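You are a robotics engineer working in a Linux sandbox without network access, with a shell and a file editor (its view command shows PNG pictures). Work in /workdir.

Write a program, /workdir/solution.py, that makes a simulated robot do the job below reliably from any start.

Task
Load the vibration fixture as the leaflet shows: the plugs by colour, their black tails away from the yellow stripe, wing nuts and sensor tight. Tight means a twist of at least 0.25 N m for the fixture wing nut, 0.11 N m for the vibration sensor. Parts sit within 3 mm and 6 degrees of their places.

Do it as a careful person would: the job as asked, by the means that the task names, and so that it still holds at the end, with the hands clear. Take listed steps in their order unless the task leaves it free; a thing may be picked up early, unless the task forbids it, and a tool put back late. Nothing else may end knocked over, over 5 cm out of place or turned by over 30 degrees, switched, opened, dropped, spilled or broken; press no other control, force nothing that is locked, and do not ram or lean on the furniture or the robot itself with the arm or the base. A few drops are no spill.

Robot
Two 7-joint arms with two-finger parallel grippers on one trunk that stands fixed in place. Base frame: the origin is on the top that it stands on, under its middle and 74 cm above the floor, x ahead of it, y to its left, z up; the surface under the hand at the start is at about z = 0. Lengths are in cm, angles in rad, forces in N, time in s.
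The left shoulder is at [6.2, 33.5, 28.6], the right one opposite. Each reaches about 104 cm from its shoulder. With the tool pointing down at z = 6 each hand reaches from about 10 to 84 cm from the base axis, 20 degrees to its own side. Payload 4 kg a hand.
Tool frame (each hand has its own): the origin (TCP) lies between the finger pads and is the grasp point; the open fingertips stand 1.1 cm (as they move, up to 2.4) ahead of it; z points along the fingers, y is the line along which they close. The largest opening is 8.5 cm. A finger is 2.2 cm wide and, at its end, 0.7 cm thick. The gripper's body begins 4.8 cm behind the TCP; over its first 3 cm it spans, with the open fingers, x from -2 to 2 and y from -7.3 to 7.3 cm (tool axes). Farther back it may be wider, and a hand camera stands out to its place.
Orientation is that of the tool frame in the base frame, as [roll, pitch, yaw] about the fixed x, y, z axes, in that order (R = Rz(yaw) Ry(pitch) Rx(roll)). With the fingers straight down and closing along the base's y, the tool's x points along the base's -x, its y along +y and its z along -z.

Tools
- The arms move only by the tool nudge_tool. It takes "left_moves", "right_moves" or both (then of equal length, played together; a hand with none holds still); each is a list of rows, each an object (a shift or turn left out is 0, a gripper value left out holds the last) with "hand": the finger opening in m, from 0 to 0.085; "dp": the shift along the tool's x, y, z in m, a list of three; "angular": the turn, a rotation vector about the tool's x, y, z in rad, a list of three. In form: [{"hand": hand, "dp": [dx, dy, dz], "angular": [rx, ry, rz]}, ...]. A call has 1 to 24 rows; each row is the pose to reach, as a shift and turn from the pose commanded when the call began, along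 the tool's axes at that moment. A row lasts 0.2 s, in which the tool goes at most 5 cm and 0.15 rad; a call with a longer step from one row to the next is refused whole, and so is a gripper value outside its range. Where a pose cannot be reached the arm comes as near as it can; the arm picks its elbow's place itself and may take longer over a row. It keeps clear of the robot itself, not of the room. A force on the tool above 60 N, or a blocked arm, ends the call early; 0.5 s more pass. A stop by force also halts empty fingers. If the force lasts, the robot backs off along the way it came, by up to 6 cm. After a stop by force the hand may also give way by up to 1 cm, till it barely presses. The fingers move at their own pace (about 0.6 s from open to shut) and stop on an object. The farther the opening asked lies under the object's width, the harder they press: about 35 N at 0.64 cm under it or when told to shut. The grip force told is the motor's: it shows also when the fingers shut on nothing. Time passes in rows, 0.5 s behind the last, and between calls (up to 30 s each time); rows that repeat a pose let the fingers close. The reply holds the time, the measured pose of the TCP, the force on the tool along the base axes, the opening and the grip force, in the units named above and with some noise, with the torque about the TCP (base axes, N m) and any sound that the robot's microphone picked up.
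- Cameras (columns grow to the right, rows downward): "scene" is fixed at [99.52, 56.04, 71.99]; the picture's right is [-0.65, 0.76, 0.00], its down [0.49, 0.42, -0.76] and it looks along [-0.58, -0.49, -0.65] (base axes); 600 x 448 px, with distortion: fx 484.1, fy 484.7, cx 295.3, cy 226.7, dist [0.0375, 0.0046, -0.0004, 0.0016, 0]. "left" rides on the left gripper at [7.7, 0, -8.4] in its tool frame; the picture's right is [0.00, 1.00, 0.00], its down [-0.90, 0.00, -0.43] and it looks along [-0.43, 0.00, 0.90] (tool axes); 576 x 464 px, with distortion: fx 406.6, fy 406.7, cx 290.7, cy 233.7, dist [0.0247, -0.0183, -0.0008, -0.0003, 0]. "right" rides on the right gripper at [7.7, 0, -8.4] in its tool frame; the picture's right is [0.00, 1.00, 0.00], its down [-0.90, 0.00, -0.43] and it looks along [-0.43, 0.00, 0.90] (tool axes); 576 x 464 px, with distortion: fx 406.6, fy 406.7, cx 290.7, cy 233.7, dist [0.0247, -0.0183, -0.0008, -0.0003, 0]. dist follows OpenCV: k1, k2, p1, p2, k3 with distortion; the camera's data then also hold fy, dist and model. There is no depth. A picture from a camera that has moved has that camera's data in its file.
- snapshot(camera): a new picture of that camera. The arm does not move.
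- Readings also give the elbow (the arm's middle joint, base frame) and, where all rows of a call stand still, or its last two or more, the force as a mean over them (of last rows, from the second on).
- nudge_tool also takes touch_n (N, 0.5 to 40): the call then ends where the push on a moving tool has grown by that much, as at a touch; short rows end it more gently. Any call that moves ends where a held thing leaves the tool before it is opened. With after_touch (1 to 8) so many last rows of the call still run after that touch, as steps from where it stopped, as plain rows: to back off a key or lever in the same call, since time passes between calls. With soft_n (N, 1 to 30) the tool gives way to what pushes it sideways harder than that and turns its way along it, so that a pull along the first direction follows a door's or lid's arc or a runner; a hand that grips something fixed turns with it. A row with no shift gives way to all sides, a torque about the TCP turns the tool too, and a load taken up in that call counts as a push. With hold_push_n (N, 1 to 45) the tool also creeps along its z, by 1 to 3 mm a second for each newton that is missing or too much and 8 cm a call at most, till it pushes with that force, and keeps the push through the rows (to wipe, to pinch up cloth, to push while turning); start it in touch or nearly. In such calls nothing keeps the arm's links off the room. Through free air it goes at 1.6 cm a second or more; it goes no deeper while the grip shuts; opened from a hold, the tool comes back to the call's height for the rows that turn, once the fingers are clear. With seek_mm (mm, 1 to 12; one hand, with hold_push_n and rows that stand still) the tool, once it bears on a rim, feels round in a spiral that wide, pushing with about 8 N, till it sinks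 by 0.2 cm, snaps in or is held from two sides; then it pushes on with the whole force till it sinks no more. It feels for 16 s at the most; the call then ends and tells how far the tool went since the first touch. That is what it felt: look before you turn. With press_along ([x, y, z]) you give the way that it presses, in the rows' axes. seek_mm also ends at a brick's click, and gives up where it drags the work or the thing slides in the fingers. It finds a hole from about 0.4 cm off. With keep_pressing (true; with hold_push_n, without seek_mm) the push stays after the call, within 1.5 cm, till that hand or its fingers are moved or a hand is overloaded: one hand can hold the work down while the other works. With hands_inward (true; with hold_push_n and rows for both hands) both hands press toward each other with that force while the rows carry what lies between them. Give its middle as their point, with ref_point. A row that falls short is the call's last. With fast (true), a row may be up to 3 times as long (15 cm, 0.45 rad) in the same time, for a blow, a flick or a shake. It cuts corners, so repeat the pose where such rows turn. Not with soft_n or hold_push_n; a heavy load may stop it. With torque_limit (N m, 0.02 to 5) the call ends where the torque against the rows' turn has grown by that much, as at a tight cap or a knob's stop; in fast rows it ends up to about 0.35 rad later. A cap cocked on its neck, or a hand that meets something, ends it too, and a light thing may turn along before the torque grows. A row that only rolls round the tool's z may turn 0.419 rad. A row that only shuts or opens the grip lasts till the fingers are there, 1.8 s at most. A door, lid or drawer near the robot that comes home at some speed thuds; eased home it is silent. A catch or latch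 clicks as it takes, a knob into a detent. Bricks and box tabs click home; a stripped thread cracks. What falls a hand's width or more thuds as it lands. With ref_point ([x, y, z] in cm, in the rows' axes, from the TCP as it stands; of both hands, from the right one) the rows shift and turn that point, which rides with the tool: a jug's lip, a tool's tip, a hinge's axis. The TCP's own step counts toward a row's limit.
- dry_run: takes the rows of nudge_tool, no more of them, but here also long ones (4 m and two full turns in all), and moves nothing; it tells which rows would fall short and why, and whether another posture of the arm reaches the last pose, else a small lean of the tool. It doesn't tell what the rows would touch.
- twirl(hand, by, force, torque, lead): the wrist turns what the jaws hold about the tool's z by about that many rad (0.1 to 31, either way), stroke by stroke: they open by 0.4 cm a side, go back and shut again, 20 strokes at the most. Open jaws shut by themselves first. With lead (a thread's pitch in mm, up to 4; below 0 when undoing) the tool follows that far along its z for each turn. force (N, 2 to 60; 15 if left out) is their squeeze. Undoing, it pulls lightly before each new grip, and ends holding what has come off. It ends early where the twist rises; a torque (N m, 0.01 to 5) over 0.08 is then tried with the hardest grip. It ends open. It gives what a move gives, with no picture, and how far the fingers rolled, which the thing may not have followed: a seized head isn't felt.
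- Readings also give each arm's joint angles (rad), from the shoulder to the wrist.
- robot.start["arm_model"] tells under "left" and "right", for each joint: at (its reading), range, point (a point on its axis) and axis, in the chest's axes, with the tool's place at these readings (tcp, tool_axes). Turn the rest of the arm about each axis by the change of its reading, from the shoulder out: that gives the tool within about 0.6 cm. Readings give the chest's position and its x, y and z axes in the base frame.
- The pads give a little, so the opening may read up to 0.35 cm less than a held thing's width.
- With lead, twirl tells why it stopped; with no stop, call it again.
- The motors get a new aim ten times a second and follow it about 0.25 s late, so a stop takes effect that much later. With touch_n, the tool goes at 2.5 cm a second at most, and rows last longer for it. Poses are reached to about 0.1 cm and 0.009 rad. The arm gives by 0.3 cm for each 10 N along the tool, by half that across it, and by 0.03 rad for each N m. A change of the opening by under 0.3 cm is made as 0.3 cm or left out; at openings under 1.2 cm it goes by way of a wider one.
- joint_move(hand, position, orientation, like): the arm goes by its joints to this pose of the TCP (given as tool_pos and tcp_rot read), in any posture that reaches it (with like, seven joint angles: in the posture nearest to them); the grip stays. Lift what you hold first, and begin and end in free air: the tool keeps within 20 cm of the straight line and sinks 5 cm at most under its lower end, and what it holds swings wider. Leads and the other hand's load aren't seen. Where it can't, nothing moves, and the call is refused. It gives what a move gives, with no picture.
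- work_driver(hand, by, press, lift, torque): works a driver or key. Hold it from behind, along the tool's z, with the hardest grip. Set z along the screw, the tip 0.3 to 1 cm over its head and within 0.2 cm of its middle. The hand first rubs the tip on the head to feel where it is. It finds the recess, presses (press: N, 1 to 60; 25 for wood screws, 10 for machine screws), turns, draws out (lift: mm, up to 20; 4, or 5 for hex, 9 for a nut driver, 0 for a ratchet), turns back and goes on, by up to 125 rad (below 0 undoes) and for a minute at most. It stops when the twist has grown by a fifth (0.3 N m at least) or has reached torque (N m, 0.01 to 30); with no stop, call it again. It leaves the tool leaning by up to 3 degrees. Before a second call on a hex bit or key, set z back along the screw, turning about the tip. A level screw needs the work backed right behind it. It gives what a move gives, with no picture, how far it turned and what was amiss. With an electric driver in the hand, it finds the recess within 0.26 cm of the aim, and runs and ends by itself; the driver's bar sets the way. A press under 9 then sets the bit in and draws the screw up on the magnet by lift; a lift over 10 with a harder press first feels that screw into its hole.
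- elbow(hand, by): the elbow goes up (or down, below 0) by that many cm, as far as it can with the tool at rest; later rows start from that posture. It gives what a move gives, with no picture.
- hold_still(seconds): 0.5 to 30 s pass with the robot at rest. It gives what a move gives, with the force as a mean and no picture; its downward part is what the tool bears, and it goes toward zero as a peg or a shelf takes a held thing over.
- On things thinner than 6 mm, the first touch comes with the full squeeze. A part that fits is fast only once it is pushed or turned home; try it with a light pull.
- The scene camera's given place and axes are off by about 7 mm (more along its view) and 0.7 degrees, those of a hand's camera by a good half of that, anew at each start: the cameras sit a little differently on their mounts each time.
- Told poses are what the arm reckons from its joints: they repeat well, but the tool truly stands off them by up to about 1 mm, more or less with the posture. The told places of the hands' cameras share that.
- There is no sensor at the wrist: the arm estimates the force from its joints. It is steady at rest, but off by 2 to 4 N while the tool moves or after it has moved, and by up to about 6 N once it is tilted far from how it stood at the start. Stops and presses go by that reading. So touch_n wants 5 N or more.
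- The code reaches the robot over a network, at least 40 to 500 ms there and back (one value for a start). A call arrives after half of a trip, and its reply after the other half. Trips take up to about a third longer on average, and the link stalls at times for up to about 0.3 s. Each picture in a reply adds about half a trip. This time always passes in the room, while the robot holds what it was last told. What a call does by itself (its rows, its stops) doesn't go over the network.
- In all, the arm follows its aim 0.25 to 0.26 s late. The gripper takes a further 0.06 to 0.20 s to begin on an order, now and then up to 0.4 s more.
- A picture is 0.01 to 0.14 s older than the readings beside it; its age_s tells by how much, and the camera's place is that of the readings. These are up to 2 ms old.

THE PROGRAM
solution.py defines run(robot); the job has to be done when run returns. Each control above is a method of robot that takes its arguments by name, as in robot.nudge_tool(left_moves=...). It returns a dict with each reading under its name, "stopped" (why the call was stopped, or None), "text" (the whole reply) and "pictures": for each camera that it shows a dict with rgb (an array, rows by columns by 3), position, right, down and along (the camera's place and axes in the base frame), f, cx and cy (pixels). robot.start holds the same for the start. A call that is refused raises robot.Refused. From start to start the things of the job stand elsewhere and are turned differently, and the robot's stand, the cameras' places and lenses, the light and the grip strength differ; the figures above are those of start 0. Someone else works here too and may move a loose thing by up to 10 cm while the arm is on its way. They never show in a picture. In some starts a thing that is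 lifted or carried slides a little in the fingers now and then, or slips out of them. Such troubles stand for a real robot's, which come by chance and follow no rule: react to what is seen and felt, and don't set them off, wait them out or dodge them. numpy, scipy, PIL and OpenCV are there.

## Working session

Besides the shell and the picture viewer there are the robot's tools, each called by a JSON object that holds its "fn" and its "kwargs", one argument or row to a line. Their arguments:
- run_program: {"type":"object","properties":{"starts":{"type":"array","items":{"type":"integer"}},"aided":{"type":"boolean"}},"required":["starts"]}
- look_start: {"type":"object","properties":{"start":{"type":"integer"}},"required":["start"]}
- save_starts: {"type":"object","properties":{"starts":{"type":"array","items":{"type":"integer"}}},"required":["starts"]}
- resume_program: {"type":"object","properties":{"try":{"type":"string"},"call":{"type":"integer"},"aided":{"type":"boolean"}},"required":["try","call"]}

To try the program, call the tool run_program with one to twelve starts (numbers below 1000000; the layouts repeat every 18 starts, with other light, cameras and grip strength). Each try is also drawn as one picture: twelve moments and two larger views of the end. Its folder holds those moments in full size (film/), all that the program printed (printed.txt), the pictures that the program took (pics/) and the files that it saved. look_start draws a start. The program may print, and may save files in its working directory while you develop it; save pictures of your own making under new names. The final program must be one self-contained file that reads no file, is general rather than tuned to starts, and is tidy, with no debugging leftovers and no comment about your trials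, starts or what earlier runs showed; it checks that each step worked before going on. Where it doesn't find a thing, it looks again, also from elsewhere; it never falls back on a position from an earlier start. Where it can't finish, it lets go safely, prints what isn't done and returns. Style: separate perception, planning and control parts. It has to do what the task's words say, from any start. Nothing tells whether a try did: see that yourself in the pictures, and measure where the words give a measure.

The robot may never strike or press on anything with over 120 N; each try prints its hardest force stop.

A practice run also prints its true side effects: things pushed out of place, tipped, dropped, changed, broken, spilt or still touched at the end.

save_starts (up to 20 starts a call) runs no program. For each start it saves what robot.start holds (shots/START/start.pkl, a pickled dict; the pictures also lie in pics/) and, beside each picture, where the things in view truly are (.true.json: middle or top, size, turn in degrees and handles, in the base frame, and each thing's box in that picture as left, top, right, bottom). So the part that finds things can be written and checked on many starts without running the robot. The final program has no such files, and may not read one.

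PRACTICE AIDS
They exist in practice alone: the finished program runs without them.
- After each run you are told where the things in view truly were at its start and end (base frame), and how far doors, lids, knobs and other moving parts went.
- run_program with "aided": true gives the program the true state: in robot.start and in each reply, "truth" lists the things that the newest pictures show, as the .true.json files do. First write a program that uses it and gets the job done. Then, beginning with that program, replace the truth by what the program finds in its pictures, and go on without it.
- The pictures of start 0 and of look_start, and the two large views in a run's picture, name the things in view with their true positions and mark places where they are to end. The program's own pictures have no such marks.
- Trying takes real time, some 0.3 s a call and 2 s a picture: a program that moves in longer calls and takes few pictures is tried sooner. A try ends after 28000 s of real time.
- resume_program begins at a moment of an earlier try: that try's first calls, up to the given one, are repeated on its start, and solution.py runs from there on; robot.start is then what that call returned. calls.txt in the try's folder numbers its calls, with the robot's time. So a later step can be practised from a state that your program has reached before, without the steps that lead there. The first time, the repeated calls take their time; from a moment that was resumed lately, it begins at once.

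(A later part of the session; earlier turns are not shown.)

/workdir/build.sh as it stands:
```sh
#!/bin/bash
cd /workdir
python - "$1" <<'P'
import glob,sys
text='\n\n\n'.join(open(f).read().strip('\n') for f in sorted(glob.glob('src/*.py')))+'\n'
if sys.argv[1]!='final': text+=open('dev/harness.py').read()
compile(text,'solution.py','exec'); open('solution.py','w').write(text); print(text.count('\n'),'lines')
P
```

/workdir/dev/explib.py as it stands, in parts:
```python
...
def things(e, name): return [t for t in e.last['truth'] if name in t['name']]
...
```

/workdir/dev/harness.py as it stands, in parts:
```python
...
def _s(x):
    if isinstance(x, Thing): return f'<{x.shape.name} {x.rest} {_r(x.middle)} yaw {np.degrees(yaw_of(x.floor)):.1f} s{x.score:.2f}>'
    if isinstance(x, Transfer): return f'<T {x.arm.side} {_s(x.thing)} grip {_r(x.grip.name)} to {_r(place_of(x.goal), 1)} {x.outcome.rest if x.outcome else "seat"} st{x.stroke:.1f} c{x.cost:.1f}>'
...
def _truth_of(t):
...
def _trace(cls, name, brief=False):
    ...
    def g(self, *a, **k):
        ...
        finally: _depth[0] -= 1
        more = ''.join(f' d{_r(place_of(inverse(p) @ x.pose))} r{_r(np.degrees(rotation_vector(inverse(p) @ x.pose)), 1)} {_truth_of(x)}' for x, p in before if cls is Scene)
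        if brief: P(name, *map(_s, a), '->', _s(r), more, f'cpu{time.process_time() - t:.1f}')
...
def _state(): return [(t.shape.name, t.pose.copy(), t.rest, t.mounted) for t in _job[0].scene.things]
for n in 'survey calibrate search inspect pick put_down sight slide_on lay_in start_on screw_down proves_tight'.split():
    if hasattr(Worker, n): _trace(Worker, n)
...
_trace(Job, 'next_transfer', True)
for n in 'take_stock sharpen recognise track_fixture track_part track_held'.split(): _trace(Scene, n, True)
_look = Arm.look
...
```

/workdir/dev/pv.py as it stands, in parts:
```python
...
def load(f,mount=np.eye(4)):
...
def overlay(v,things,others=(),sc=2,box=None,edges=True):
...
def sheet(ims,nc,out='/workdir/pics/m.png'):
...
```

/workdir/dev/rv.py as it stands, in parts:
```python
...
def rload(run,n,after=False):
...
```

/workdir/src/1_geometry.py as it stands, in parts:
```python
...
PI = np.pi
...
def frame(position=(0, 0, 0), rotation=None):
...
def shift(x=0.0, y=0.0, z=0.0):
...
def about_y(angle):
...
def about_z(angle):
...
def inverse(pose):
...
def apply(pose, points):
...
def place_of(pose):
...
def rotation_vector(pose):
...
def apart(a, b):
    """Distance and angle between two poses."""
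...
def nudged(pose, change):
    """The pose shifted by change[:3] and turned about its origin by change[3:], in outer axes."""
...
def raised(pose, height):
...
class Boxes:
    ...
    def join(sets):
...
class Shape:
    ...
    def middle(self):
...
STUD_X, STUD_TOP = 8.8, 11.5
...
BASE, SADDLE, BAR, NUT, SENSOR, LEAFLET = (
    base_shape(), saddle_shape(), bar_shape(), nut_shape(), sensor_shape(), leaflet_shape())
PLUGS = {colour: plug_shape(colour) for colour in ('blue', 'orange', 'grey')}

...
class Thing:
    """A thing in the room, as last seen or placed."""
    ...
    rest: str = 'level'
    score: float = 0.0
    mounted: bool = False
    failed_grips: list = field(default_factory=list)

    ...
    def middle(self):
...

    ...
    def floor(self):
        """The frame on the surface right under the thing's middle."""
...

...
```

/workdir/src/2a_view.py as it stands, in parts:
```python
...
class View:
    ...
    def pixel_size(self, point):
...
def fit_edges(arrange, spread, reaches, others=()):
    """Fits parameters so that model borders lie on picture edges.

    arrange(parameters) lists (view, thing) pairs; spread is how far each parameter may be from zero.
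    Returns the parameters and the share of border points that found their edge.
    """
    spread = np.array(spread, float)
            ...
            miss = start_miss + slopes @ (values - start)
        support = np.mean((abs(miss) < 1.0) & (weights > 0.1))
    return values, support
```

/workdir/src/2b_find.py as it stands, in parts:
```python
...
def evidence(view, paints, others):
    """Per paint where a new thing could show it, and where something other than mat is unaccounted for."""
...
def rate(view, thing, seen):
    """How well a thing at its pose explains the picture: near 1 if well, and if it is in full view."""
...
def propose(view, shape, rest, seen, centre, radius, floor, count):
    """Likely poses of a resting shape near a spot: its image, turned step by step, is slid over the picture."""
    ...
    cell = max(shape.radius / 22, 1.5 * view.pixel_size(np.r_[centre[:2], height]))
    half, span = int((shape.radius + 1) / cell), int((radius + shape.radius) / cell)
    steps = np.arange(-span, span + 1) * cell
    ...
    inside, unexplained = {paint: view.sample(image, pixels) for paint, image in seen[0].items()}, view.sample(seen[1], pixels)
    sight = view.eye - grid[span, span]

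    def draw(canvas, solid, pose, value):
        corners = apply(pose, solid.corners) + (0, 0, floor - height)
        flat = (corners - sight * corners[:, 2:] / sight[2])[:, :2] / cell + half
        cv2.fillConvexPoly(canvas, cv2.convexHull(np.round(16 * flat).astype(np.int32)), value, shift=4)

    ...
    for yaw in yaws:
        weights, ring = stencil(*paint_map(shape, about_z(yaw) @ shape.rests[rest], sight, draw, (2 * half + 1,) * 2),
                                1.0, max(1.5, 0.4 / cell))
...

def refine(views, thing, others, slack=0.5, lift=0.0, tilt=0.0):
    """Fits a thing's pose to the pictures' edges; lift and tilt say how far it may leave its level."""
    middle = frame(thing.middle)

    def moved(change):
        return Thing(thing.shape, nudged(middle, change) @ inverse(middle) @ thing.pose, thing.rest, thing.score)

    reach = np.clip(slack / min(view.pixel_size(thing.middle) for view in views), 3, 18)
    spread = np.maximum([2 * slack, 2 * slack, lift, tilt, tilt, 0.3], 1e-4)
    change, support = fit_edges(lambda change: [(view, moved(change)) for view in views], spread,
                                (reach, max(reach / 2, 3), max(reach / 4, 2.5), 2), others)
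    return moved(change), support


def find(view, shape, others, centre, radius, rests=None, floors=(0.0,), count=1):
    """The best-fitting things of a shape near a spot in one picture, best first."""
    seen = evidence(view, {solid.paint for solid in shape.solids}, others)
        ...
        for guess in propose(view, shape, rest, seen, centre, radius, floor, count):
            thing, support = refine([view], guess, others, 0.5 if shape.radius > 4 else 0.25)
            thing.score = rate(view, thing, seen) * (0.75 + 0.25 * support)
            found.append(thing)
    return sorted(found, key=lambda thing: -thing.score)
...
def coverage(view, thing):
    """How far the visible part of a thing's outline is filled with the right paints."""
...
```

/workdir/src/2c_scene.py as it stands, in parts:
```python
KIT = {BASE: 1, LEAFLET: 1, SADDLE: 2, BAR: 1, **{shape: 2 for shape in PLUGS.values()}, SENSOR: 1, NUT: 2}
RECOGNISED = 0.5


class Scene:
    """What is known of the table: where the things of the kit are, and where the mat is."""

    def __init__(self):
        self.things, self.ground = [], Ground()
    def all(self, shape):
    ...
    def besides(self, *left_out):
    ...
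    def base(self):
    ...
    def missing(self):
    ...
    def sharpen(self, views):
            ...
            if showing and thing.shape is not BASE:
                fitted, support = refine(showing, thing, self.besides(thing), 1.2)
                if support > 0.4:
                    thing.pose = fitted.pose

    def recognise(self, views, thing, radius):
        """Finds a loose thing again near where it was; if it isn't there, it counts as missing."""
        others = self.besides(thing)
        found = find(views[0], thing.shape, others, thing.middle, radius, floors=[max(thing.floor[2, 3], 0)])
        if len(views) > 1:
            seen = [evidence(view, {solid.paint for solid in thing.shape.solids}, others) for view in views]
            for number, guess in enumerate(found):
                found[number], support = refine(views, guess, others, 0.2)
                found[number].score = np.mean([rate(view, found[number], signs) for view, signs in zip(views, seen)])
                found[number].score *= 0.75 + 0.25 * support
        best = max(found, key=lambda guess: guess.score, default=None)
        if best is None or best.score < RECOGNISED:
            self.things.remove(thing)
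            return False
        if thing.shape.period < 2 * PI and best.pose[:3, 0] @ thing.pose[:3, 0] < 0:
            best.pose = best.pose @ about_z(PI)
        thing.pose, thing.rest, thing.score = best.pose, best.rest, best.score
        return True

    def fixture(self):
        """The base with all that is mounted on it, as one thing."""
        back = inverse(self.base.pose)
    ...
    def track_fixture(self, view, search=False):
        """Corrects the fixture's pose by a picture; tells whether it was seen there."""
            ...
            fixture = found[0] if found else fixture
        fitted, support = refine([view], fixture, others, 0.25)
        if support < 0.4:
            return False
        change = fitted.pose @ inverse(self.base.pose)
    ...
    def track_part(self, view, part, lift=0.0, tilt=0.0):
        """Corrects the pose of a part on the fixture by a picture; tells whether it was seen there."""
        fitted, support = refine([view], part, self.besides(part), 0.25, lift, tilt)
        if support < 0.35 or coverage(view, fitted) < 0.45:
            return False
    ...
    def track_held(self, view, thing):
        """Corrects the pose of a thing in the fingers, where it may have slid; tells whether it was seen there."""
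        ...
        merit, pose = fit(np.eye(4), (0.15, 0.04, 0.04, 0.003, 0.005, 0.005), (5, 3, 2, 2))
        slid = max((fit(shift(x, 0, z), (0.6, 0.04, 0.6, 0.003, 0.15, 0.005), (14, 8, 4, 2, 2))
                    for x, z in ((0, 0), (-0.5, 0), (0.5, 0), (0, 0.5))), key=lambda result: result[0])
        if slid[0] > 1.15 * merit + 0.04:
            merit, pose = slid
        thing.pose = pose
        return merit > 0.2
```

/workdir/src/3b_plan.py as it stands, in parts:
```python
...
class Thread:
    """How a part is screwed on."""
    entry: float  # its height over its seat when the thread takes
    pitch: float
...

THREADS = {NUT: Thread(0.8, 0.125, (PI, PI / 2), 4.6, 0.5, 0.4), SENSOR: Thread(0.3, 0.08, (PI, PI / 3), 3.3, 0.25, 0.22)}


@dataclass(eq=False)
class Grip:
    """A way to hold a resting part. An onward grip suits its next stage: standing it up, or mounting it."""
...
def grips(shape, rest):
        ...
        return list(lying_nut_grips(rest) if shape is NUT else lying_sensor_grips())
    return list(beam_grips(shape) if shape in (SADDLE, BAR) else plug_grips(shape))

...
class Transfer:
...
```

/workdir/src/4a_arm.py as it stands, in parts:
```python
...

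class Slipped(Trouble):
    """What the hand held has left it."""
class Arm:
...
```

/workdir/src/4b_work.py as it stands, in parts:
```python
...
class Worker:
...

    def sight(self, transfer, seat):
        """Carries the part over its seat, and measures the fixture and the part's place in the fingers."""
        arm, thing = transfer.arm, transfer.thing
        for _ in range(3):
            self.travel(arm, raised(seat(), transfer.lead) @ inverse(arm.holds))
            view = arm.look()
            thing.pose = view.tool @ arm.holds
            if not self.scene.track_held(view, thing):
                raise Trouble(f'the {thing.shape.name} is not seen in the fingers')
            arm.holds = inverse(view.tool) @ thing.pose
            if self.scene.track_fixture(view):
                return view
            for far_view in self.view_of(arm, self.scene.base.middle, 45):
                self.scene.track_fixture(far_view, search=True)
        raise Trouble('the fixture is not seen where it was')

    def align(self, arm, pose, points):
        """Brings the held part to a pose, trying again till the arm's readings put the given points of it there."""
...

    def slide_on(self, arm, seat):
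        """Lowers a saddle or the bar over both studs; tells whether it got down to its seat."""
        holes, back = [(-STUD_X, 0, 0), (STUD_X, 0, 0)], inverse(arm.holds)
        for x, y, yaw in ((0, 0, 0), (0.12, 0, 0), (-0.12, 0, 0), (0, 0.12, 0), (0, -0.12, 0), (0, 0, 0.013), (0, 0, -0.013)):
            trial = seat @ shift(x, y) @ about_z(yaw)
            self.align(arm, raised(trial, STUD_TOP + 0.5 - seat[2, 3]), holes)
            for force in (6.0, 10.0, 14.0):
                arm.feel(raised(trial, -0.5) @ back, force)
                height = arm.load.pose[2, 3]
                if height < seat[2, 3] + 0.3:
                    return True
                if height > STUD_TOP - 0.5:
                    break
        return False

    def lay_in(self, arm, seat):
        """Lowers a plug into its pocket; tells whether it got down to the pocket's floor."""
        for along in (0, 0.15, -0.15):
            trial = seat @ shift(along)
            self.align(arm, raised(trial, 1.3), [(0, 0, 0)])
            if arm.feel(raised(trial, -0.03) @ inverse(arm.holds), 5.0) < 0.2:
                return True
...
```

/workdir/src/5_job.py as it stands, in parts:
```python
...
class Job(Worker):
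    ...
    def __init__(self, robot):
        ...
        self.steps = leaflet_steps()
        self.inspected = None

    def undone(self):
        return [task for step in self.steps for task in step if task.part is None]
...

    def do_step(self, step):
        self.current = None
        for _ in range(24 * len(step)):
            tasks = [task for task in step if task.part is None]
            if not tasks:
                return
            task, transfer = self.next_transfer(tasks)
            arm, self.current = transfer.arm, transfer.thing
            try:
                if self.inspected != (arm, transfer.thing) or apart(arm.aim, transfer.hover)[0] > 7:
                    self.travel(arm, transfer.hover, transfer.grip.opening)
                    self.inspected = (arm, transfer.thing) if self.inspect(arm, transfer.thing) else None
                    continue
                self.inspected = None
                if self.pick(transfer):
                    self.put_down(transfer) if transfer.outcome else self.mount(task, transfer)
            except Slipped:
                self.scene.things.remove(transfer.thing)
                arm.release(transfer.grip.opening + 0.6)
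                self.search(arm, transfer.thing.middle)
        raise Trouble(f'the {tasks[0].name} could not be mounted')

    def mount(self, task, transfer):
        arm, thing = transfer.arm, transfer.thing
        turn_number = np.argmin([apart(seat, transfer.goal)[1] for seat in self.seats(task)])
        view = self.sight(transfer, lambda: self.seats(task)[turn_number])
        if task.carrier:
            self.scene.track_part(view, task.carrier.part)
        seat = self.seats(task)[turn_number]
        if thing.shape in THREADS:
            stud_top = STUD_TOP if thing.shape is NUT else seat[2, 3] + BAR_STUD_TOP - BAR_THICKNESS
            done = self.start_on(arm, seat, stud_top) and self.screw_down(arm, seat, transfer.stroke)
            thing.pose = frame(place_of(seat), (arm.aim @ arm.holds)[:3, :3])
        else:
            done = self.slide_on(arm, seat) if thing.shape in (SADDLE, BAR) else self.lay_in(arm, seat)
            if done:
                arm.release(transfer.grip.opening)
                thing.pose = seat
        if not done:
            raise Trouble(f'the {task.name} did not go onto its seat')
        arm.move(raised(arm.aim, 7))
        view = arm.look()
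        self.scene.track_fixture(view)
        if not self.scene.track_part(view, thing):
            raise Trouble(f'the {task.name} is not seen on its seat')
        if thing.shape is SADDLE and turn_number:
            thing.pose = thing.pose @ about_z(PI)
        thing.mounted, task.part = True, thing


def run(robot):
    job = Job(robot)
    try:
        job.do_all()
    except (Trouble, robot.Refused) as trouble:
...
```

```bash
cd /workdir; cp -r src src_v1; python - <<'E'
import re
def sub(f,a,b):
    s=open(f).read(); assert s.count(a)==1,(f,a,s.count(a)); open(f,'w').write(s.replace(a,b))
sub('src/2b_find.py',"""    sight = view.eye - grid[span, span]

    def draw(canvas, solid, pose, value):
        corners = apply(pose, solid.corners) + (0, 0, floor - height)
        flat = (corners - sight * corners[:, 2:] / sight[2])[:, :2] / cell + half
""","""    eye = view.eye - np.r_[centre[:2], floor]

    def draw(canvas, solid, pose, value):
        rays = apply(pose, solid.corners) - eye
        flat = (eye + rays * (height - view.eye[2]) / np.minimum(rays[:, 2:], -1))[:, :2] / cell + half
""")
sub('src/2b_find.py',"about_z(yaw) @ shape.rests[rest], sight, draw,","about_z(yaw) @ shape.rests[rest], eye, draw,")
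sub('src/2b_find.py',"half, span = int((shape.radius + 1) / cell),","half, span = int((1.3 * shape.radius + 0.5) / cell),")
sub('src/2a_view.py',"""        support = np.mean((abs(miss) < 1.0) & (weights > 0.1))
""","""        headings = np.arange(12) * PI / 12
        bearing = (np.vstack([match[1] for match in matches]) @ [np.cos(headings), np.sin(headings)]) ** 2
        support = (((abs(miss) < 1.0) & (weights > 0.1)) @ bearing / (bearing.sum(0) + 1e-6)).min()
""")
sub('src/2a_view.py',"""    Returns the parameters and the share of border points that found their edge.
""","""    Returns the parameters and the support: the share of border points that found their edge,
    in that direction of the picture where the share is least.
""")
E
cat > /tmp/a.py <<'E'
exec(open('/workdir/dev/rv.py').read().split("if __name__")[0])
for k in (0,8,14):
    v,sc=rload(f'023_start{k}',21)
    t=min(sc.all(SADDLE),key=lambda t:np.linalg.norm(t.middle-place_of(v.tool)))
    o=sc.besides(t)
    print(k,t.middle, refine([v],t,o,0.5)[1], refine([v],t,o,0.5)[0].middle)
    seen=evidence(v,{'white'},o)
    for g in propose(v,SADDLE,'level',seen,t.middle,3,0,1):
        f,s=refine([v],g,o,0.5); print('  ',g.middle,g.score,f.middle,s,rate(v,f,seen))
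    v,sc=rload(f'023_start{k}',22)
    t=max(sc.all(SADDLE),key=lambda t:t.middle[2]); o=sc.besides(t)
    for dx in (-1.5,-1,-.5,0,.5,1,1.5):
        u=Thing(SADDLE,t.pose@shift(dx)); f,s=refine([v],u,o,0.3,0.1,0.01); print('   held',dx,place_of(inverse(t.pose)@f.pose),round(s,2),round(coverage(v,f),2))
E
python /tmp/a.py
```

```text
0 [64.945 28.606  1.78 ] 0.9111002477149274 [64.925 28.475  1.78 ]
   [64.945 28.606  1.78 ] 0.8914468288421631 [64.925 28.475  1.78 ] 0.9111001300002173 0.98962
   held -1.5 [-1.433  0.052  0.009] 0.07 0.97
   held -1 [-1.027 -0.007  0.012] 0.21 0.97
   held -0.5 [-0.578 -0.047  0.016] 0.11 0.96
   held 0 [ 0.032 -0.063  0.02 ] 0.1 0.94
   held 0.5 [ 0.445 -0.062  0.019] 0.26 0.95
   held 1 [ 0.945 -0.063  0.05 ] 0.65 0.98
   held 1.5 [ 1.374 -0.077  0.007] 0.38 0.96
8 [71.01   4.855  1.78 ] 0.8895427230520103 [70.99   4.731  1.78 ]
   [71.01   4.855  1.78 ] 0.8870412111282349 [70.99   4.731  1.78 ] 0.8895426376977097 0.9953145
   held -1.5 [-1.562 -0.063  0.053] 0.26 0.93
   held -1 [-1.098 -0.058  0.092] 0.82 0.97
   held -0.5 [-0.577 -0.057  0.068] 0.28 0.96
   held 0 [ 0.053 -0.061  0.073] 0.09 0.95
   held 0.5 [ 0.572 -0.059  0.061] 0.13 0.97
   held 1 [1.03  0.013 0.035] 0.22 0.97
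   held 1.5 [ 1.554 -0.019  0.004] 0.14 0.97
14 [33.073 21.827  1.78 ] 0.04141941301689755 [33.292 21.767  1.78 ]
   [31.184 23.716  1.78 ] 0.5134378671646118 [30.816 23.792  1.78 ] 0.20128307647933386 0.54573756
   held -1.5 [-1.358  0.227  0.055] 0.36 0.83
   held -1 [-0.829  0.217  0.071] 0.47 0.84
   held -0.5 [-0.373  0.255  0.061] 0.16 0.84
   held 0 [0.056 0.239 0.035] 0.2 0.84
   held 0.5 [0.51  0.258 0.03 ] 0.37 0.84
   held 1 [ 1.02   0.064 -0.007] 0.15 0.83
   held 1.5 [ 1.506  0.018 -0.005] 0.18 0.83
```

```bash
cd /workdir; cat > /tmp/a.py <<'E'
exec(open('/workdir/dev/rv.py').read().split("if __name__")[0])
ims=[]
for k,dx in ((0,1),(8,-1)):
    v,sc=rload(f'023_start{k}',22)
    t=max(sc.all(SADDLE),key=lambda t:t.middle[2]); o=sc.besides(t)
    u=Thing(SADDLE,t.pose@shift(dx)); f,s=refine([v],u,o,0.3,0.1,0.01); f,s=refine([v],f,o,0.1,0.1,0.01); print(s, place_of(inverse(v.tool)@f.pose), np.degrees(rotation_vector(inverse(t.pose)@f.pose)))
    im=overlay(v,[f,sc.base],o+[f],sc=2.2)
    ims.append(im[:700,300:1100])
sheet(ims,2)
E
python /tmp/a.py
```

```text
0.7524602676725614 [-1.363  0.055  2.239] [ 0.013  0.345 -0.18 ]
0.8577531091965447 [-1.262 -0.033  2.184] [-0.081  0.011 -0.127]
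```

View /workdir/pics/m.png

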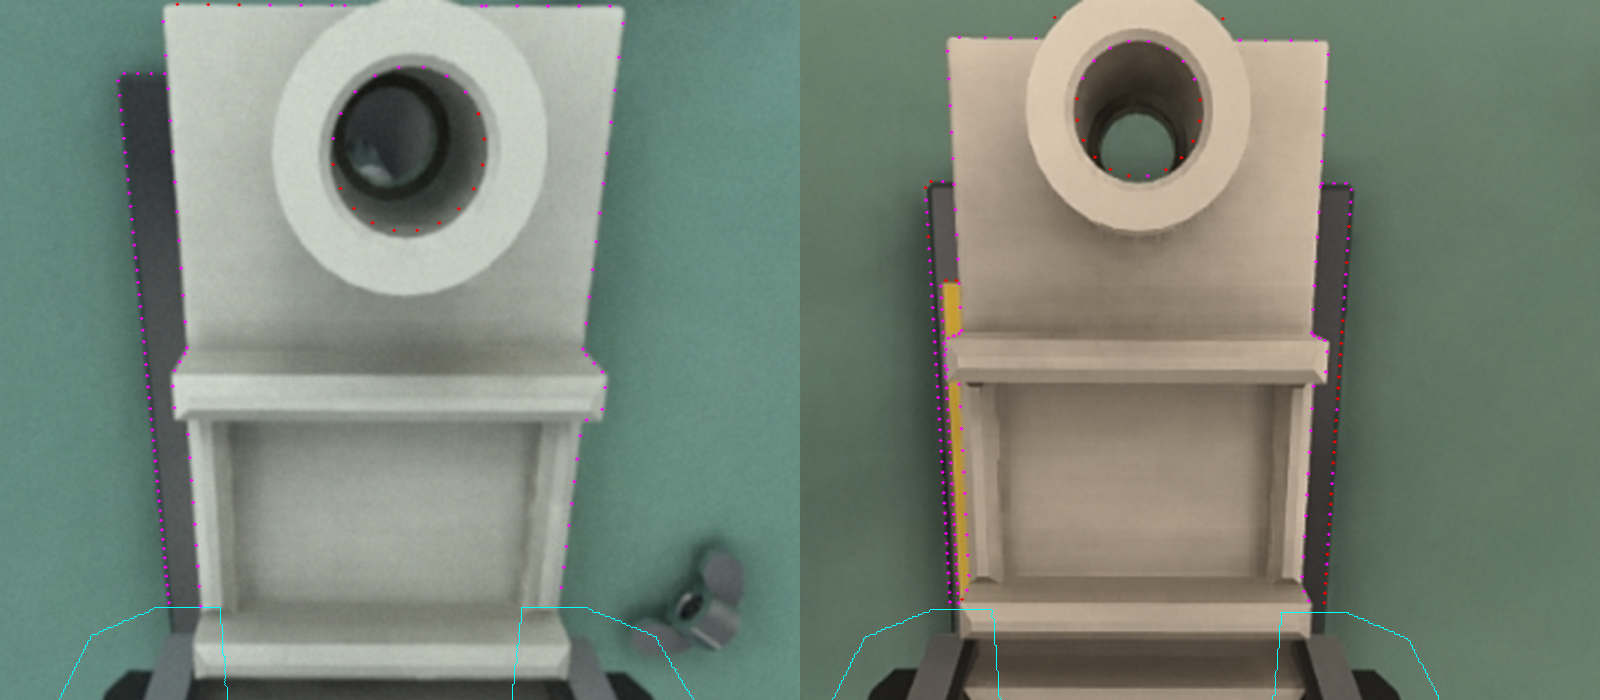

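```bash
cd /workdir; cat > dev/ed.py <<'E'
def sub(f,a,b):
    f='/workdir/src/'+f if '/' not in f else f
    s=open(f).read(); assert s.count(a)==1,(f,a,s.count(a)); open(f,'w').write(s.replace(a,b))
def redef(f,name,new,indent=4):
    """replace the def/class block called name"""
    import re
    f='/workdir/src/'+f; L=open(f).read().split('\n'); pad=' '*indent
    i=[k for k,l in enumerate(L) if re.match(pad+r'(def|class) '+name+r'\b',l)]; assert len(i)==1,(name,i); i=i[0]
    j=i+1
    while j<len(L) and (not L[j].strip() or L[j].startswith(pad+' ')): j+=1
    while not L[j-1].strip(): j-=1
    L[i:j]=new.strip('\n').split('\n') if new.strip() else []; open(f,'w').write('\n'.join(L))
E
python - <<'E'
exec(open('/workdir/dev/ed.py').read())
sub('1_geometry.py',"""    score: float = 0.0
    mounted""","""    score: float = 0.0
    support: float = 0.0
    mounted""")
redef('2b_find.py','refine','''
def refine(views, thing, others, slack=0.5, lift=0.0, tilt=0.0):
    """The thing fitted to the pictures' edges; lift and tilt say how far it may leave its level."""
    middle = frame(thing.middle)

    def moved(change):
        return Thing(thing.shape, nudged(middle, change) @ inverse(middle) @ thing.pose, thing.rest)

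    reach = np.clip(slack / min(view.pixel_size(thing.middle) for view in views), 3, 18)
    spread = np.maximum([2 * slack, 2 * slack, lift, tilt, tilt, 0.3], 1e-4)
    change, support = fit_edges(lambda change: [(view, moved(change)) for view in views], spread,
                                (reach, max(reach / 2, 3), max(reach / 4, 2.5), 2), others)
    fitted = moved(change)
    fitted.support = support
    return fitted
''',0)
sub('2b_find.py',"""            thing, support = refine([view], guess, others, 0.5 if shape.radius > 4 else 0.25)
            thing.score = rate(view, thing, seen) * (0.75 + 0.25 * support)
""","""            thing = refine([view], guess, others, 0.5 if shape.radius > 4 else 0.25)
            thing.score = rate(view, thing, seen) * (0.75 + 0.25 * thing.support)
""")
sub('2c_scene.py',"""                fitted, support = refine(showing, thing, self.besides(thing), 1.2)
                if support > 0.4:
""","""                fitted = refine(showing, thing, self.besides(thing), 1.2)
                if fitted.support > 0.4:
""")
sub('2c_scene.py',"RECOGNISED = 0.5\n",'''RECOGNISED = 0.5


def least_support(shape):
    """The support that a close picture gives to a true pose at the least; a nut's sides mirror the mat."""
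    return 0.25 if shape is NUT else 0.5
''')
redef('2c_scene.py','recognise','''
    def recognise(self, views, thing, radius):
        """Finds a loose thing again near where it was; if it isn't there, it counts as missing."""
        others = self.besides(thing)
        found = find(views[0], thing.shape, others, thing.middle, radius, floors=[max(thing.floor[2, 3], 0)])
        if len(views) > 1:
            seen = [evidence(view, {solid.paint for solid in thing.shape.solids}, others) for view in views]
            found = [refine(views, guess, others, 0.2) for guess in found]
            for guess in found:
                guess.score = np.mean([rate(view, guess, signs) for view, signs in zip(views, seen)])
                guess.score *= 0.75 + 0.25 * guess.support
        found = [guess for guess in found if guess.score > RECOGNISED and guess.support > least_support(thing.shape)]
        if not found:
            self.things.remove(thing)
            return False
        best = max(found, key=lambda guess: guess.score)
        if thing.shape.period < 2 * PI and best.pose[:3, 0] @ thing.pose[:3, 0] < 0:
            best.pose = best.pose @ about_z(PI)
        thing.pose, thing.rest, thing.score, thing.support = best.pose, best.rest, best.score, best.support
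        return True
''')
sub('2c_scene.py',"""        fitted, support = refine([view], fixture, others, 0.25)
        if support < 0.4:
""","""        fitted = refine([view], fixture, others, 0.25)
        self.base.support = fitted.support
        if fitted.support < 0.4:
""")
sub('2c_scene.py',"""        fitted, support = refine([view], part, self.besides(part), 0.25, lift, tilt)
        if support < 0.35 or""","""        fitted = refine([view], part, self.besides(part), 0.25, lift, tilt)
        part.support = fitted.support
        if fitted.support < 0.6 * least_support(part.shape) or""")
sub('2c_scene.py',"""        slid = max((fit(shift(x, 0, z), (0.6, 0.04, 0.6, 0.003, 0.15, 0.005), (14, 8, 4, 2, 2))
                    for x, z in ((0, 0), (-0.5, 0), (0.5, 0), (0, 0.5))), key=lambda result: result[0])
""","""        starts = [shift(x) for x in (0, -0.5, 0.5, -1, 1)] + [shift(z=0.5), about_y(0.15), about_y(-0.15)]
        slid = max((fit(start, (0.6, 0.04, 0.6, 0.003, 0.15, 0.005), (14, 8, 4, 2, 2)) for start in starts),
                   key=lambda result: result[0])
""")
sub('2c_scene.py',"""        thing.pose = pose
        return merit > 0.2""","""        thing.pose, thing.support = pose, merit
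        return merit > 0.8 * least_support(thing.shape)""")

redef('4b_work.py','slide_on','''
    def slide_on(self, arm, seat):
        """Lowers a saddle or the bar over both studs; tells whether it got down to its seat."""
        self.align(arm, raised(seat, STUD_TOP + 0.5 - seat[2, 3]), [(-STUD_X, 0, 0), (STUD_X, 0, 0)])
        for force in (6.0, 10.0, 14.0):
            arm.feel(raised(seat, -0.5) @ inverse(arm.holds), force)
            height = arm.load.pose[2, 3]
            if height < seat[2, 3] + 0.3:
                return True
            if height > STUD_TOP - 0.5:
                break
        return False
''')
redef('4b_work.py','lay_in','''
    def lay_in(self, arm, seat):
        """Lowers a plug into its pocket; tells whether it got down to the pocket's floor."""
        self.align(arm, raised(seat, 1.3), [(0, 0, 0)])
        return arm.feel(raised(seat, -0.03) @ inverse(arm.holds), 5.0) < 0.2
''')
redef('4b_work.py','start_on','''
    def start_on(self, arm, seat):
        """Sets a nut or the sensor on its stud; tells whether the stud went into it."""
        thread = THREADS[arm.load.shape]
        self.align(arm, raised(seat, thread.stud + 0.6), [(0, 0, 0)])
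        left = arm.feel(raised(seat, thread.entry - 0.5) @ inverse(arm.holds))
        return left > 0.1 and arm.load.pose[2, 3] < seat[2, 3] + (thread.entry + thread.stud) / 2
''')
sub('3b_plan.py',"""    entry: float  # its height""","""    stud: float  # the stud's height over the seat
    entry: float  # its height""")
sub('3b_plan.py',"""THREADS = {NUT: Thread(0.8, 0.125, (PI, PI / 2), 4.6, 0.5, 0.4), SENSOR: Thread(0.3, 0.08, (PI, PI / 3), 3.3, 0.25, 0.22)}""",
"""THREADS = {NUT: Thread(1.7, 0.8, 0.125, (PI, PI / 2), 4.6, 0.5, 0.4),
           SENSOR: Thread(0.7, 0.3, 0.08, (PI, PI / 3), 3.3, 0.25, 0.22)}""")
redef('4b_work.py','sight','''
    def sight(self, transfer, seat):
        """Carries the part over its seat, and measures the fixture and the part's place in the fingers."""
        arm, thing = transfer.arm, transfer.thing
        for _ in range(3):
            self.travel(arm, raised(seat(), transfer.lead) @ inverse(arm.holds))
            view = arm.look()
            thing.pose = view.tool @ arm.holds
            if not self.scene.track_held(view, thing):
                raise Trouble(f'the {thing.shape.name} is not seen in the fingers')
            arm.holds = inverse(view.tool) @ thing.pose
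            if self.scene.track_fixture(view):
                return view
            for far_view in self.view_of(arm, self.scene.base.middle, 45):
                self.scene.track_fixture(far_view, search=True)
        raise Trouble('the fixture is not seen where it was')
''')
sub('5_job.py',"""        self.inspected = None

    def undone""","""        self.current = self.inspected = None

    def undone""")
redef('5_job.py','do_step','''
    def do_step(self, step):
        for _ in range(24 * len(step)):
            tasks = [task for task in step if task.part is None]
            if not tasks:
                return
            task, transfer = self.next_transfer(tasks)
            arm, self.current = transfer.arm, transfer.thing
            if self.inspected == (arm, transfer.thing) and apart(arm.aim, transfer.hover)[0] < 7:
                self.inspected = None
                self.carry_out(task, transfer)
            else:
                self.travel(arm, transfer.hover, transfer.grip.opening)
                self.inspected = (arm, transfer.thing) if self.inspect(arm, transfer.thing) else None
        raise Trouble(f'the {tasks[0].name} could not be mounted')

    def carry_out(self, task, transfer):
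        """Does one transfer; a part that won't go on is put back, and one that slips is looked for."""
        arm, thing = transfer.arm, transfer.thing
        back = Transfer(thing, arm, transfer.grip, thing.pose, 0.0, Thing(thing.shape, thing.pose, thing.rest))
        try:
            try:
                if self.pick(transfer):
                    self.put_down(transfer) if transfer.outcome else self.mount(task, transfer)
            except Trouble as trouble:
                print(f'Trying again: {trouble}.')
                if arm.load is not None:
                    self.put_down(back)
        except Slipped:
            self.scene.things.remove(thing)
            arm.release(transfer.grip.opening + 0.6)
            self.search(arm, thing.middle)
''')
sub('4a_arm.py',"class Slipped(Trouble):","class Slipped(Exception):")
redef('5_job.py','mount','''
    def mount(self, task, transfer):
        """Puts the held part on its seat, trying beside the measured place where it doesn't go on."""
        arm, thing = transfer.arm, transfer.thing
        turn_number = np.argmin([apart(seat, transfer.goal)[1] for seat in self.seats(task)])
        skill = self.start_on if thing.shape in THREADS else self.slide_on if thing.shape in BEAMS else self.lay_in
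        for offset in trial_offsets(thing.shape):
            view = self.sight(transfer, lambda: self.seats(task)[turn_number])
            if task.carrier:
                self.scene.track_part(view, task.carrier.part)
            seat = self.seats(task)[turn_number]
            if skill(arm, seat @ offset):
                break
            arm.move(raised(seat, transfer.lead) @ inverse(arm.holds), stride=1.0)
        else:
            raise Trouble(f'the {task.name} did not go onto its seat')
        if thing.shape in THREADS:
            if not self.screw_down(arm, seat, transfer.stroke):
                raise Trouble(f'the {task.name} did not get tight')
            thing.pose = frame(place_of(seat), (arm.aim @ arm.holds)[:3, :3])
        else:
            arm.release(transfer.grip.opening)
            thing.pose = seat
        arm.move(raised(arm.aim, 7))
        view = arm.look()
        self.scene.track_fixture(view)
        if not self.scene.track_part(view, thing):
            raise Trouble(f'the {task.name} is not seen on its seat')
        if thing.shape is SADDLE and turn_number:
            thing.pose = thing.pose @ about_z(PI)
        thing.mounted, task.part = True, thing
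''')
sub('1_geometry.py',"PLUGS = {colour","BEAMS = (SADDLE, BAR)\nPLUGS = {colour")
s=open('/workdir/src/3b_plan.py').read().replace("in (SADDLE, BAR)","in BEAMS"); open('/workdir/src/3b_plan.py','w').write(s)
sub('3b_plan.py',"""@dataclass(eq=False)
class Grip:""",'''def trial_offsets(shape):
    """Where to try a part, relative to its measured seat, one after the other."""
    if shape in THREADS:
        beside = [about_z(angle) @ shift(0.13) @ about_z(-angle) for angle in np.arange(6) * PI / 3]
    elif shape in BEAMS:
        beside = [shift(0.12), shift(-0.12), shift(y=0.12), shift(y=-0.12), about_z(0.013), about_z(-0.013)]
    else:
        beside = [shift(0.15), shift(-0.15)]
    return [np.eye(4)] * 2 + beside


@dataclass(eq=False)
class Grip:''')
sub('/workdir/dev/harness.py',"s{x.score:.2f}>","s{x.score:.2f}/{x.support:.2f}>")
sub('/workdir/dev/harness.py',"{_truth_of(x)}' for x, p","sup{x.support:.2f} {_truth_of(x)}' for x, p")
E
./build.sh dev
```

```text
1881 lines
```

{"fn": "run_program", "kwargs": {
  "starts": [0,8,14,3],
  "aided": true
}}

```text
start 0: the program ran to its end; ended at 165 s after 89 calls; force stops 0; side effects: none; picture: runs/024_start0/film.png
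truly, at the start (base frame, cm): fixture base middle [44.9, 12.6, 5.7], turned 3.0 degrees; plug saddle middle [68.0, 8.5, 1.8], turned -174.0 degrees; blue field plug middle [24.3, 7.6, 1.4], turned -169.0 degrees; orange field plug middle [17.7, 7.7, 1.4], turned 173.0 degrees; grey field plug middle [5.1, 10.7, 1.4], turned -65.0 degrees; plug saddle middle [65.0, 28.5, 1.8], turned 10.0 degrees; grey field plug middle [20.1, -6.2, 1.4], turned 179.0 degrees; blue field plug middle [9.8, -2.2, 1.4], turned 7.0 degrees; orange field plug middle [27.6, -6.8, 1.4], turned -169.0 degrees; clamp bar middle [66.5, -9.2, 1.0], turned -9.0 degrees; fixture wing nut middle [41.5, 2.2, 0.9], turned 146.0 degrees; fixture wing nut middle [48.3, -6.2, 0.9], turned -21.0 degrees; vibration sensor middle [33.2, -4.1, 0.9], turned -84.0 degrees; leaflet middle [50.8, -26.5, 13.3], turned 180.0 degrees; patch chart middle [37.0, -50.1, 13.3], turned 0.0 degrees
truly, at the end (base frame, cm): fixture base middle [44.9, 12.6, 5.7], turned 3.0 degrees; plug saddle middle [68.0, 8.5, 1.8], turned -174.0 degrees; blue field plug middle [24.3, 7.6, 1.4], turned -169.0 degrees; orange field plug middle [17.7, 7.7, 1.4], turned 173.0 degrees; grey field plug middle [5.1, 10.7, 1.4], turned -65.0 degrees; plug saddle middle [45.0, 12.6, 3.2], turned 2.0 degrees; blue field plug middle [9.8, -2.2, 1.4], turned 7.0 degrees; orange field plug middle [27.6, -6.8, 1.4], turned -169.0 degrees; clamp bar middle [66.5, -9.2, 1.0], turned -9.0 degrees; fixture wing nut middle [41.5, 2.2, 0.9], turned 146.0 degrees; fixture wing nut middle [48.3, -6.2, 0.9], turned -21.0 degrees; patch chart middle [37.0, -50.1, 13.3], turned 0.0 degrees; leaflet middle [50.8, -26.5, 13.3], turned 180.0 degrees
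^^^^^^
  File "solution.py", line 1471, in travel
    self.park()
    ~~~~~~~~~^^
  File "solution.py", line 1465, in park
    self.travel(self.active, self.rest_pose(self.active), 8.5)
    ~~~~~~~~~~~^^^^^^^^^^^^^^^^^^^^^^^^^^^^^^^^^^^^^^^^^^^^^^^
  File "solution.py", line 1474, in travel
    space = self.planner.space(arm, max(arm.width, opening or 0), arm.load, arm.holds)
  File "solution.py", line 1202, in space
    load = None if holds is None else without.shape.boxes.at(holds)
                                      ^^^^^^^^^^^^^
AttributeError: 'NoneType' object has no attribute 'shape'

start 8: the program ran to its end; ended at 170 s after 87 calls; force stops 0; side effects: none; picture: runs/024_start8/film.png
truly, at the start (base frame, cm): fixture base middle [48.0, 16.2, 5.7], turned -101.0 degrees; plug saddle middle [74.5, 23.9, 1.8], turned 163.0 degrees; blue field plug middle [30.3, 17.0, 1.4], turned -117.0 degrees; orange field plug middle [28.0, 9.7, 1.4], turned -94.0 degrees; grey field plug middle [13.5, 2.1, 1.4], turned -13.0 degrees; plug saddle middle [70.9, 4.6, 1.8], turned 172.0 degrees; grey field plug middle [25.6, 1.3, 1.4], turned 178.0 degrees; blue field plug middle [21.0, -10.4, 1.4], turned 155.0 degrees; orange field plug middle [36.2, -1.5, 1.4], turned -177.0 degrees; clamp bar middle [72.9, -7.9, 1.0], turned 14.0 degrees; fixture wing nut middle [51.0, -9.0, 0.9], turned -121.0 degrees; fixture wing nut middle [51.7, -1.9, 0.9], turned -139.0 degrees; vibration sensor middle [41.6, -11.3, 0.9], turned -51.0 degrees; leaflet middle [48.0, -26.9, 13.3], turned -180.0 degrees
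truly, at the end (base frame, cm): fixture base middle [48.0, 16.2, 5.7], turned -101.0 degrees; plug saddle middle [74.5, 23.9, 1.8], turned 163.0 degrees; blue field plug middle [30.3, 17.0, 1.4], turned -117.0 degrees; orange field plug middle [28.0, 9.7, 1.4], turned -94.0 degrees; plug saddle middle [48.0, 16.3, 3.2], turned -101.0 degrees; grey field plug middle [25.6, 1.3, 1.4], turned 178.0 degrees; blue field plug middle [21.0, -10.4, 1.4], turned 155.0 degrees; orange field plug middle [36.2, -1.5, 1.4], turned -177.0 degrees; clamp bar middle [72.9, -7.9, 1.0], turned 14.0 degrees; fixture wing nut middle [51.0, -9.0, 0.9], turned -121.0 degrees; fixture wing nut middle [51.7, -1.9, 0.9], turned -139.0 degrees; vibration sensor middle [41.6, -11.3, 0.9], turned -51.0 degrees; patch chart middle [42.0, -50.1, 13.3], turned 0.0 degrees; leaflet middle [48.0, -26.9, 13.3], turned -180.0 degrees
le "solution.py", line 1734, in do_all
    self.do_step(step)
    ~~~~~~~~~~~~^^^^^^
  File "solution.py", line 1747, in do_step
    self.travel(arm, transfer.hover, transfer.grip.opening)
    ~~~~~~~~~~~^^^^^^^^^^^^^^^^^^^^^^^^^^^^^^^^^^^^^^^^^^^^
  File "solution.py", line 1474, in travel
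    space = self.planner.space(arm, max(arm.width, opening or 0), arm.load, arm.holds)
  File "solution.py", line 1202, in space
    load = None if holds is None else without.shape.boxes.at(holds)
                                      ^^^^^^^^^^^^^
AttributeError: 'NoneType' object has no attribute 'shape'

start 14: the program ran to its end; ended at 225 s after 104 calls; force stops 0; side effects: none; picture: runs/024_start14/film.png
truly, at the start (base frame, cm): fixture base middle [19.6, -3.4, 5.7], turned 174.0 degrees; plug saddle middle [23.8, 15.5, 1.8], turned 94.0 degrees; blue field plug middle [12.0, -22.4, 1.4], turned 57.0 degrees; orange field plug middle [26.4, -30.3, 1.4], turned -71.0 degrees; grey field plug middle [19.8, -41.0, 1.4], turned -171.0 degrees; plug saddle middle [33.1, 21.9, 1.8], turned -89.0 degrees; grey field plug middle [42.2, -27.1, 1.4], turned -110.0 degrees; blue field plug middle [32.0, -39.9, 1.4], turned -108.0 degrees; orange field plug middle [28.5, -16.4, 1.4], turned 33.0 degrees; clamp bar middle [48.3, 22.3, 1.0], turned 39.0 degrees; fixture wing nut middle [39.1, -3.4, 0.9], turned 88.0 degrees; fixture wing nut middle [44.5, -3.3, 1.0], turned -115.0 degrees; vibration sensor middle [40.3, -14.2, 0.9], turned -107.0 degrees; leaflet middle [59.6, -14.7, 13.3], turned -90.0 degrees
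truly, at the end (base frame, cm): fixture base middle [19.6, -3.4, 5.7], turned 174.0 degrees; plug saddle middle [23.8, 15.5, 1.8], turned 94.0 degrees; blue field plug middle [12.0, -22.4, 1.4], turned 57.0 degrees; orange field plug middle [26.4, -30.3, 1.4], turned -71.0 degrees; grey field plug middle [19.8, -41.0, 1.4], turned -171.0 degrees; plug saddle middle [19.6, -3.4, 3.2], turned -6.0 degrees; grey field plug middle [42.2, -27.1, 1.4], turned -110.0 degrees; blue field plug middle [32.0, -39.9, 1.4], turned -108.0 degrees; orange field plug middle [28.5, -16.4, 1.4], turned 33.0 degrees; fixture wing nut middle [39.1, -3.4, 0.9], turned 88.0 degrees; vibration sensor middle [40.3, -14.2, 0.9], turned -107.0 degrees; leaflet middle [59.6, -14.7, 13.3], turned -90.0 degrees
^^^^^^
  File "solution.py", line 1471, in travel
    self.park()
    ~~~~~~~~~^^
  File "solution.py", line 1465, in park
    self.travel(self.active, self.rest_pose(self.active), 8.5)
    ~~~~~~~~~~~^^^^^^^^^^^^^^^^^^^^^^^^^^^^^^^^^^^^^^^^^^^^^^^
  File "solution.py", line 1474, in travel
    space = self.planner.space(arm, max(arm.width, opening or 0), arm.load, arm.holds)
  File "solution.py", line 1202, in space
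    load = None if holds is None else without.shape.boxes.at(holds)
                                      ^^^^^^^^^^^^^
AttributeError: 'NoneType' object has no attribute 'shape'

start 3: the program ran to its end; ended at 204 s after 92 calls; force stops 0; side effects: none; picture: runs/024_start3/film.png
truly, at the start (base frame, cm): fixture base middle [51.9, 7.4, 5.7], turned 170.0 degrees; plug saddle middle [70.3, 27.4, 1.8], turned -28.0 degrees; blue field plug middle [36.0, 8.1, 1.4], turned 178.0 degrees; orange field plug middle [37.7, 22.4, 1.4], turned -66.0 degrees; grey field plug middle [26.1, 8.7, 1.4], turned 42.0 degrees; plug saddle middle [76.7, 6.1, 1.8], turned -130.0 degrees; grey field plug middle [31.1, -15.9, 1.4], turned -153.0 degrees; blue field plug middle [16.0, 9.9, 1.4], turned -150.0 degrees; orange field plug middle [36.7, -5.2, 1.4], turned 172.0 degrees; clamp bar middle [80.8, -10.5, 1.0], turned -166.0 degrees; fixture wing nut middle [61.0, -5.3, 0.9], turned -137.0 degrees; fixture wing nut middle [59.1, -12.7, 0.9], turned 53.0 degrees; vibration sensor middle [48.1, -8.5, 0.9], turned 10.0 degrees; leaflet middle [60.6, -26.9, 13.3], turned -179.0 degrees; patch chart middle [47.0, -50.1, 13.3], turned 0.0 degrees
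truly, at the end (base frame, cm): fixture base middle [51.9, 7.4, 5.7], turned 170.0 degrees; plug saddle middle [51.8, 7.5, 3.2], turned -10.0 degrees; blue field plug middle [36.0, 8.1, 1.4], turned 178.0 degrees; orange field plug middle [37.7, 22.4, 1.4], turned -66.0 degrees; grey field plug middle [26.1, 8.7, 1.4], turned 42.0 degrees; plug saddle middle [76.7, 6.1, 1.8], turned -130.0 degrees; grey field plug middle [31.1, -15.9, 1.4], turned -153.0 degrees; blue field plug middle [16.0, 9.9, 1.4], turned -150.0 degrees; orange field plug middle [36.7, -5.2, 1.4], turned 172.0 degrees; clamp bar middle [80.8, -10.5, 1.0], turned -166.0 degrees; fixture wing nut middle [61.0, -5.3, 0.9], turned -137.0 degrees; fixture wing nut middle [59.1, -12.7, 0.9], turned 53.0 degrees; vibration sensor middle [48.1, -8.5, 0.9], turned 10.0 degrees; leaflet middle [60.6, -26.9, 13.3], turned -179.0 degrees; patch chart middle [47.0, -50.1, 13.3], turned 0.0 degrees
^^^^^^
  File "solution.py", line 1471, in travel
    self.park()
    ~~~~~~~~~^^
  File "solution.py", line 1465, in park
    self.travel(self.active, self.rest_pose(self.active), 8.5)
    ~~~~~~~~~~~^^^^^^^^^^^^^^^^^^^^^^^^^^^^^^^^^^^^^^^^^^^^^^^
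  File "solution.py", line 1474, in travel
    space = self.planner.space(arm, max(arm.width, opening or 0), arm.load, arm.holds)
  File "solution.py", line 1202, in space
    load = None if holds is None else without.shape.boxes.at(holds)
                                      ^^^^^^^^^^^^^
AttributeError: 'NoneType' object has no attribute 'shape'
```

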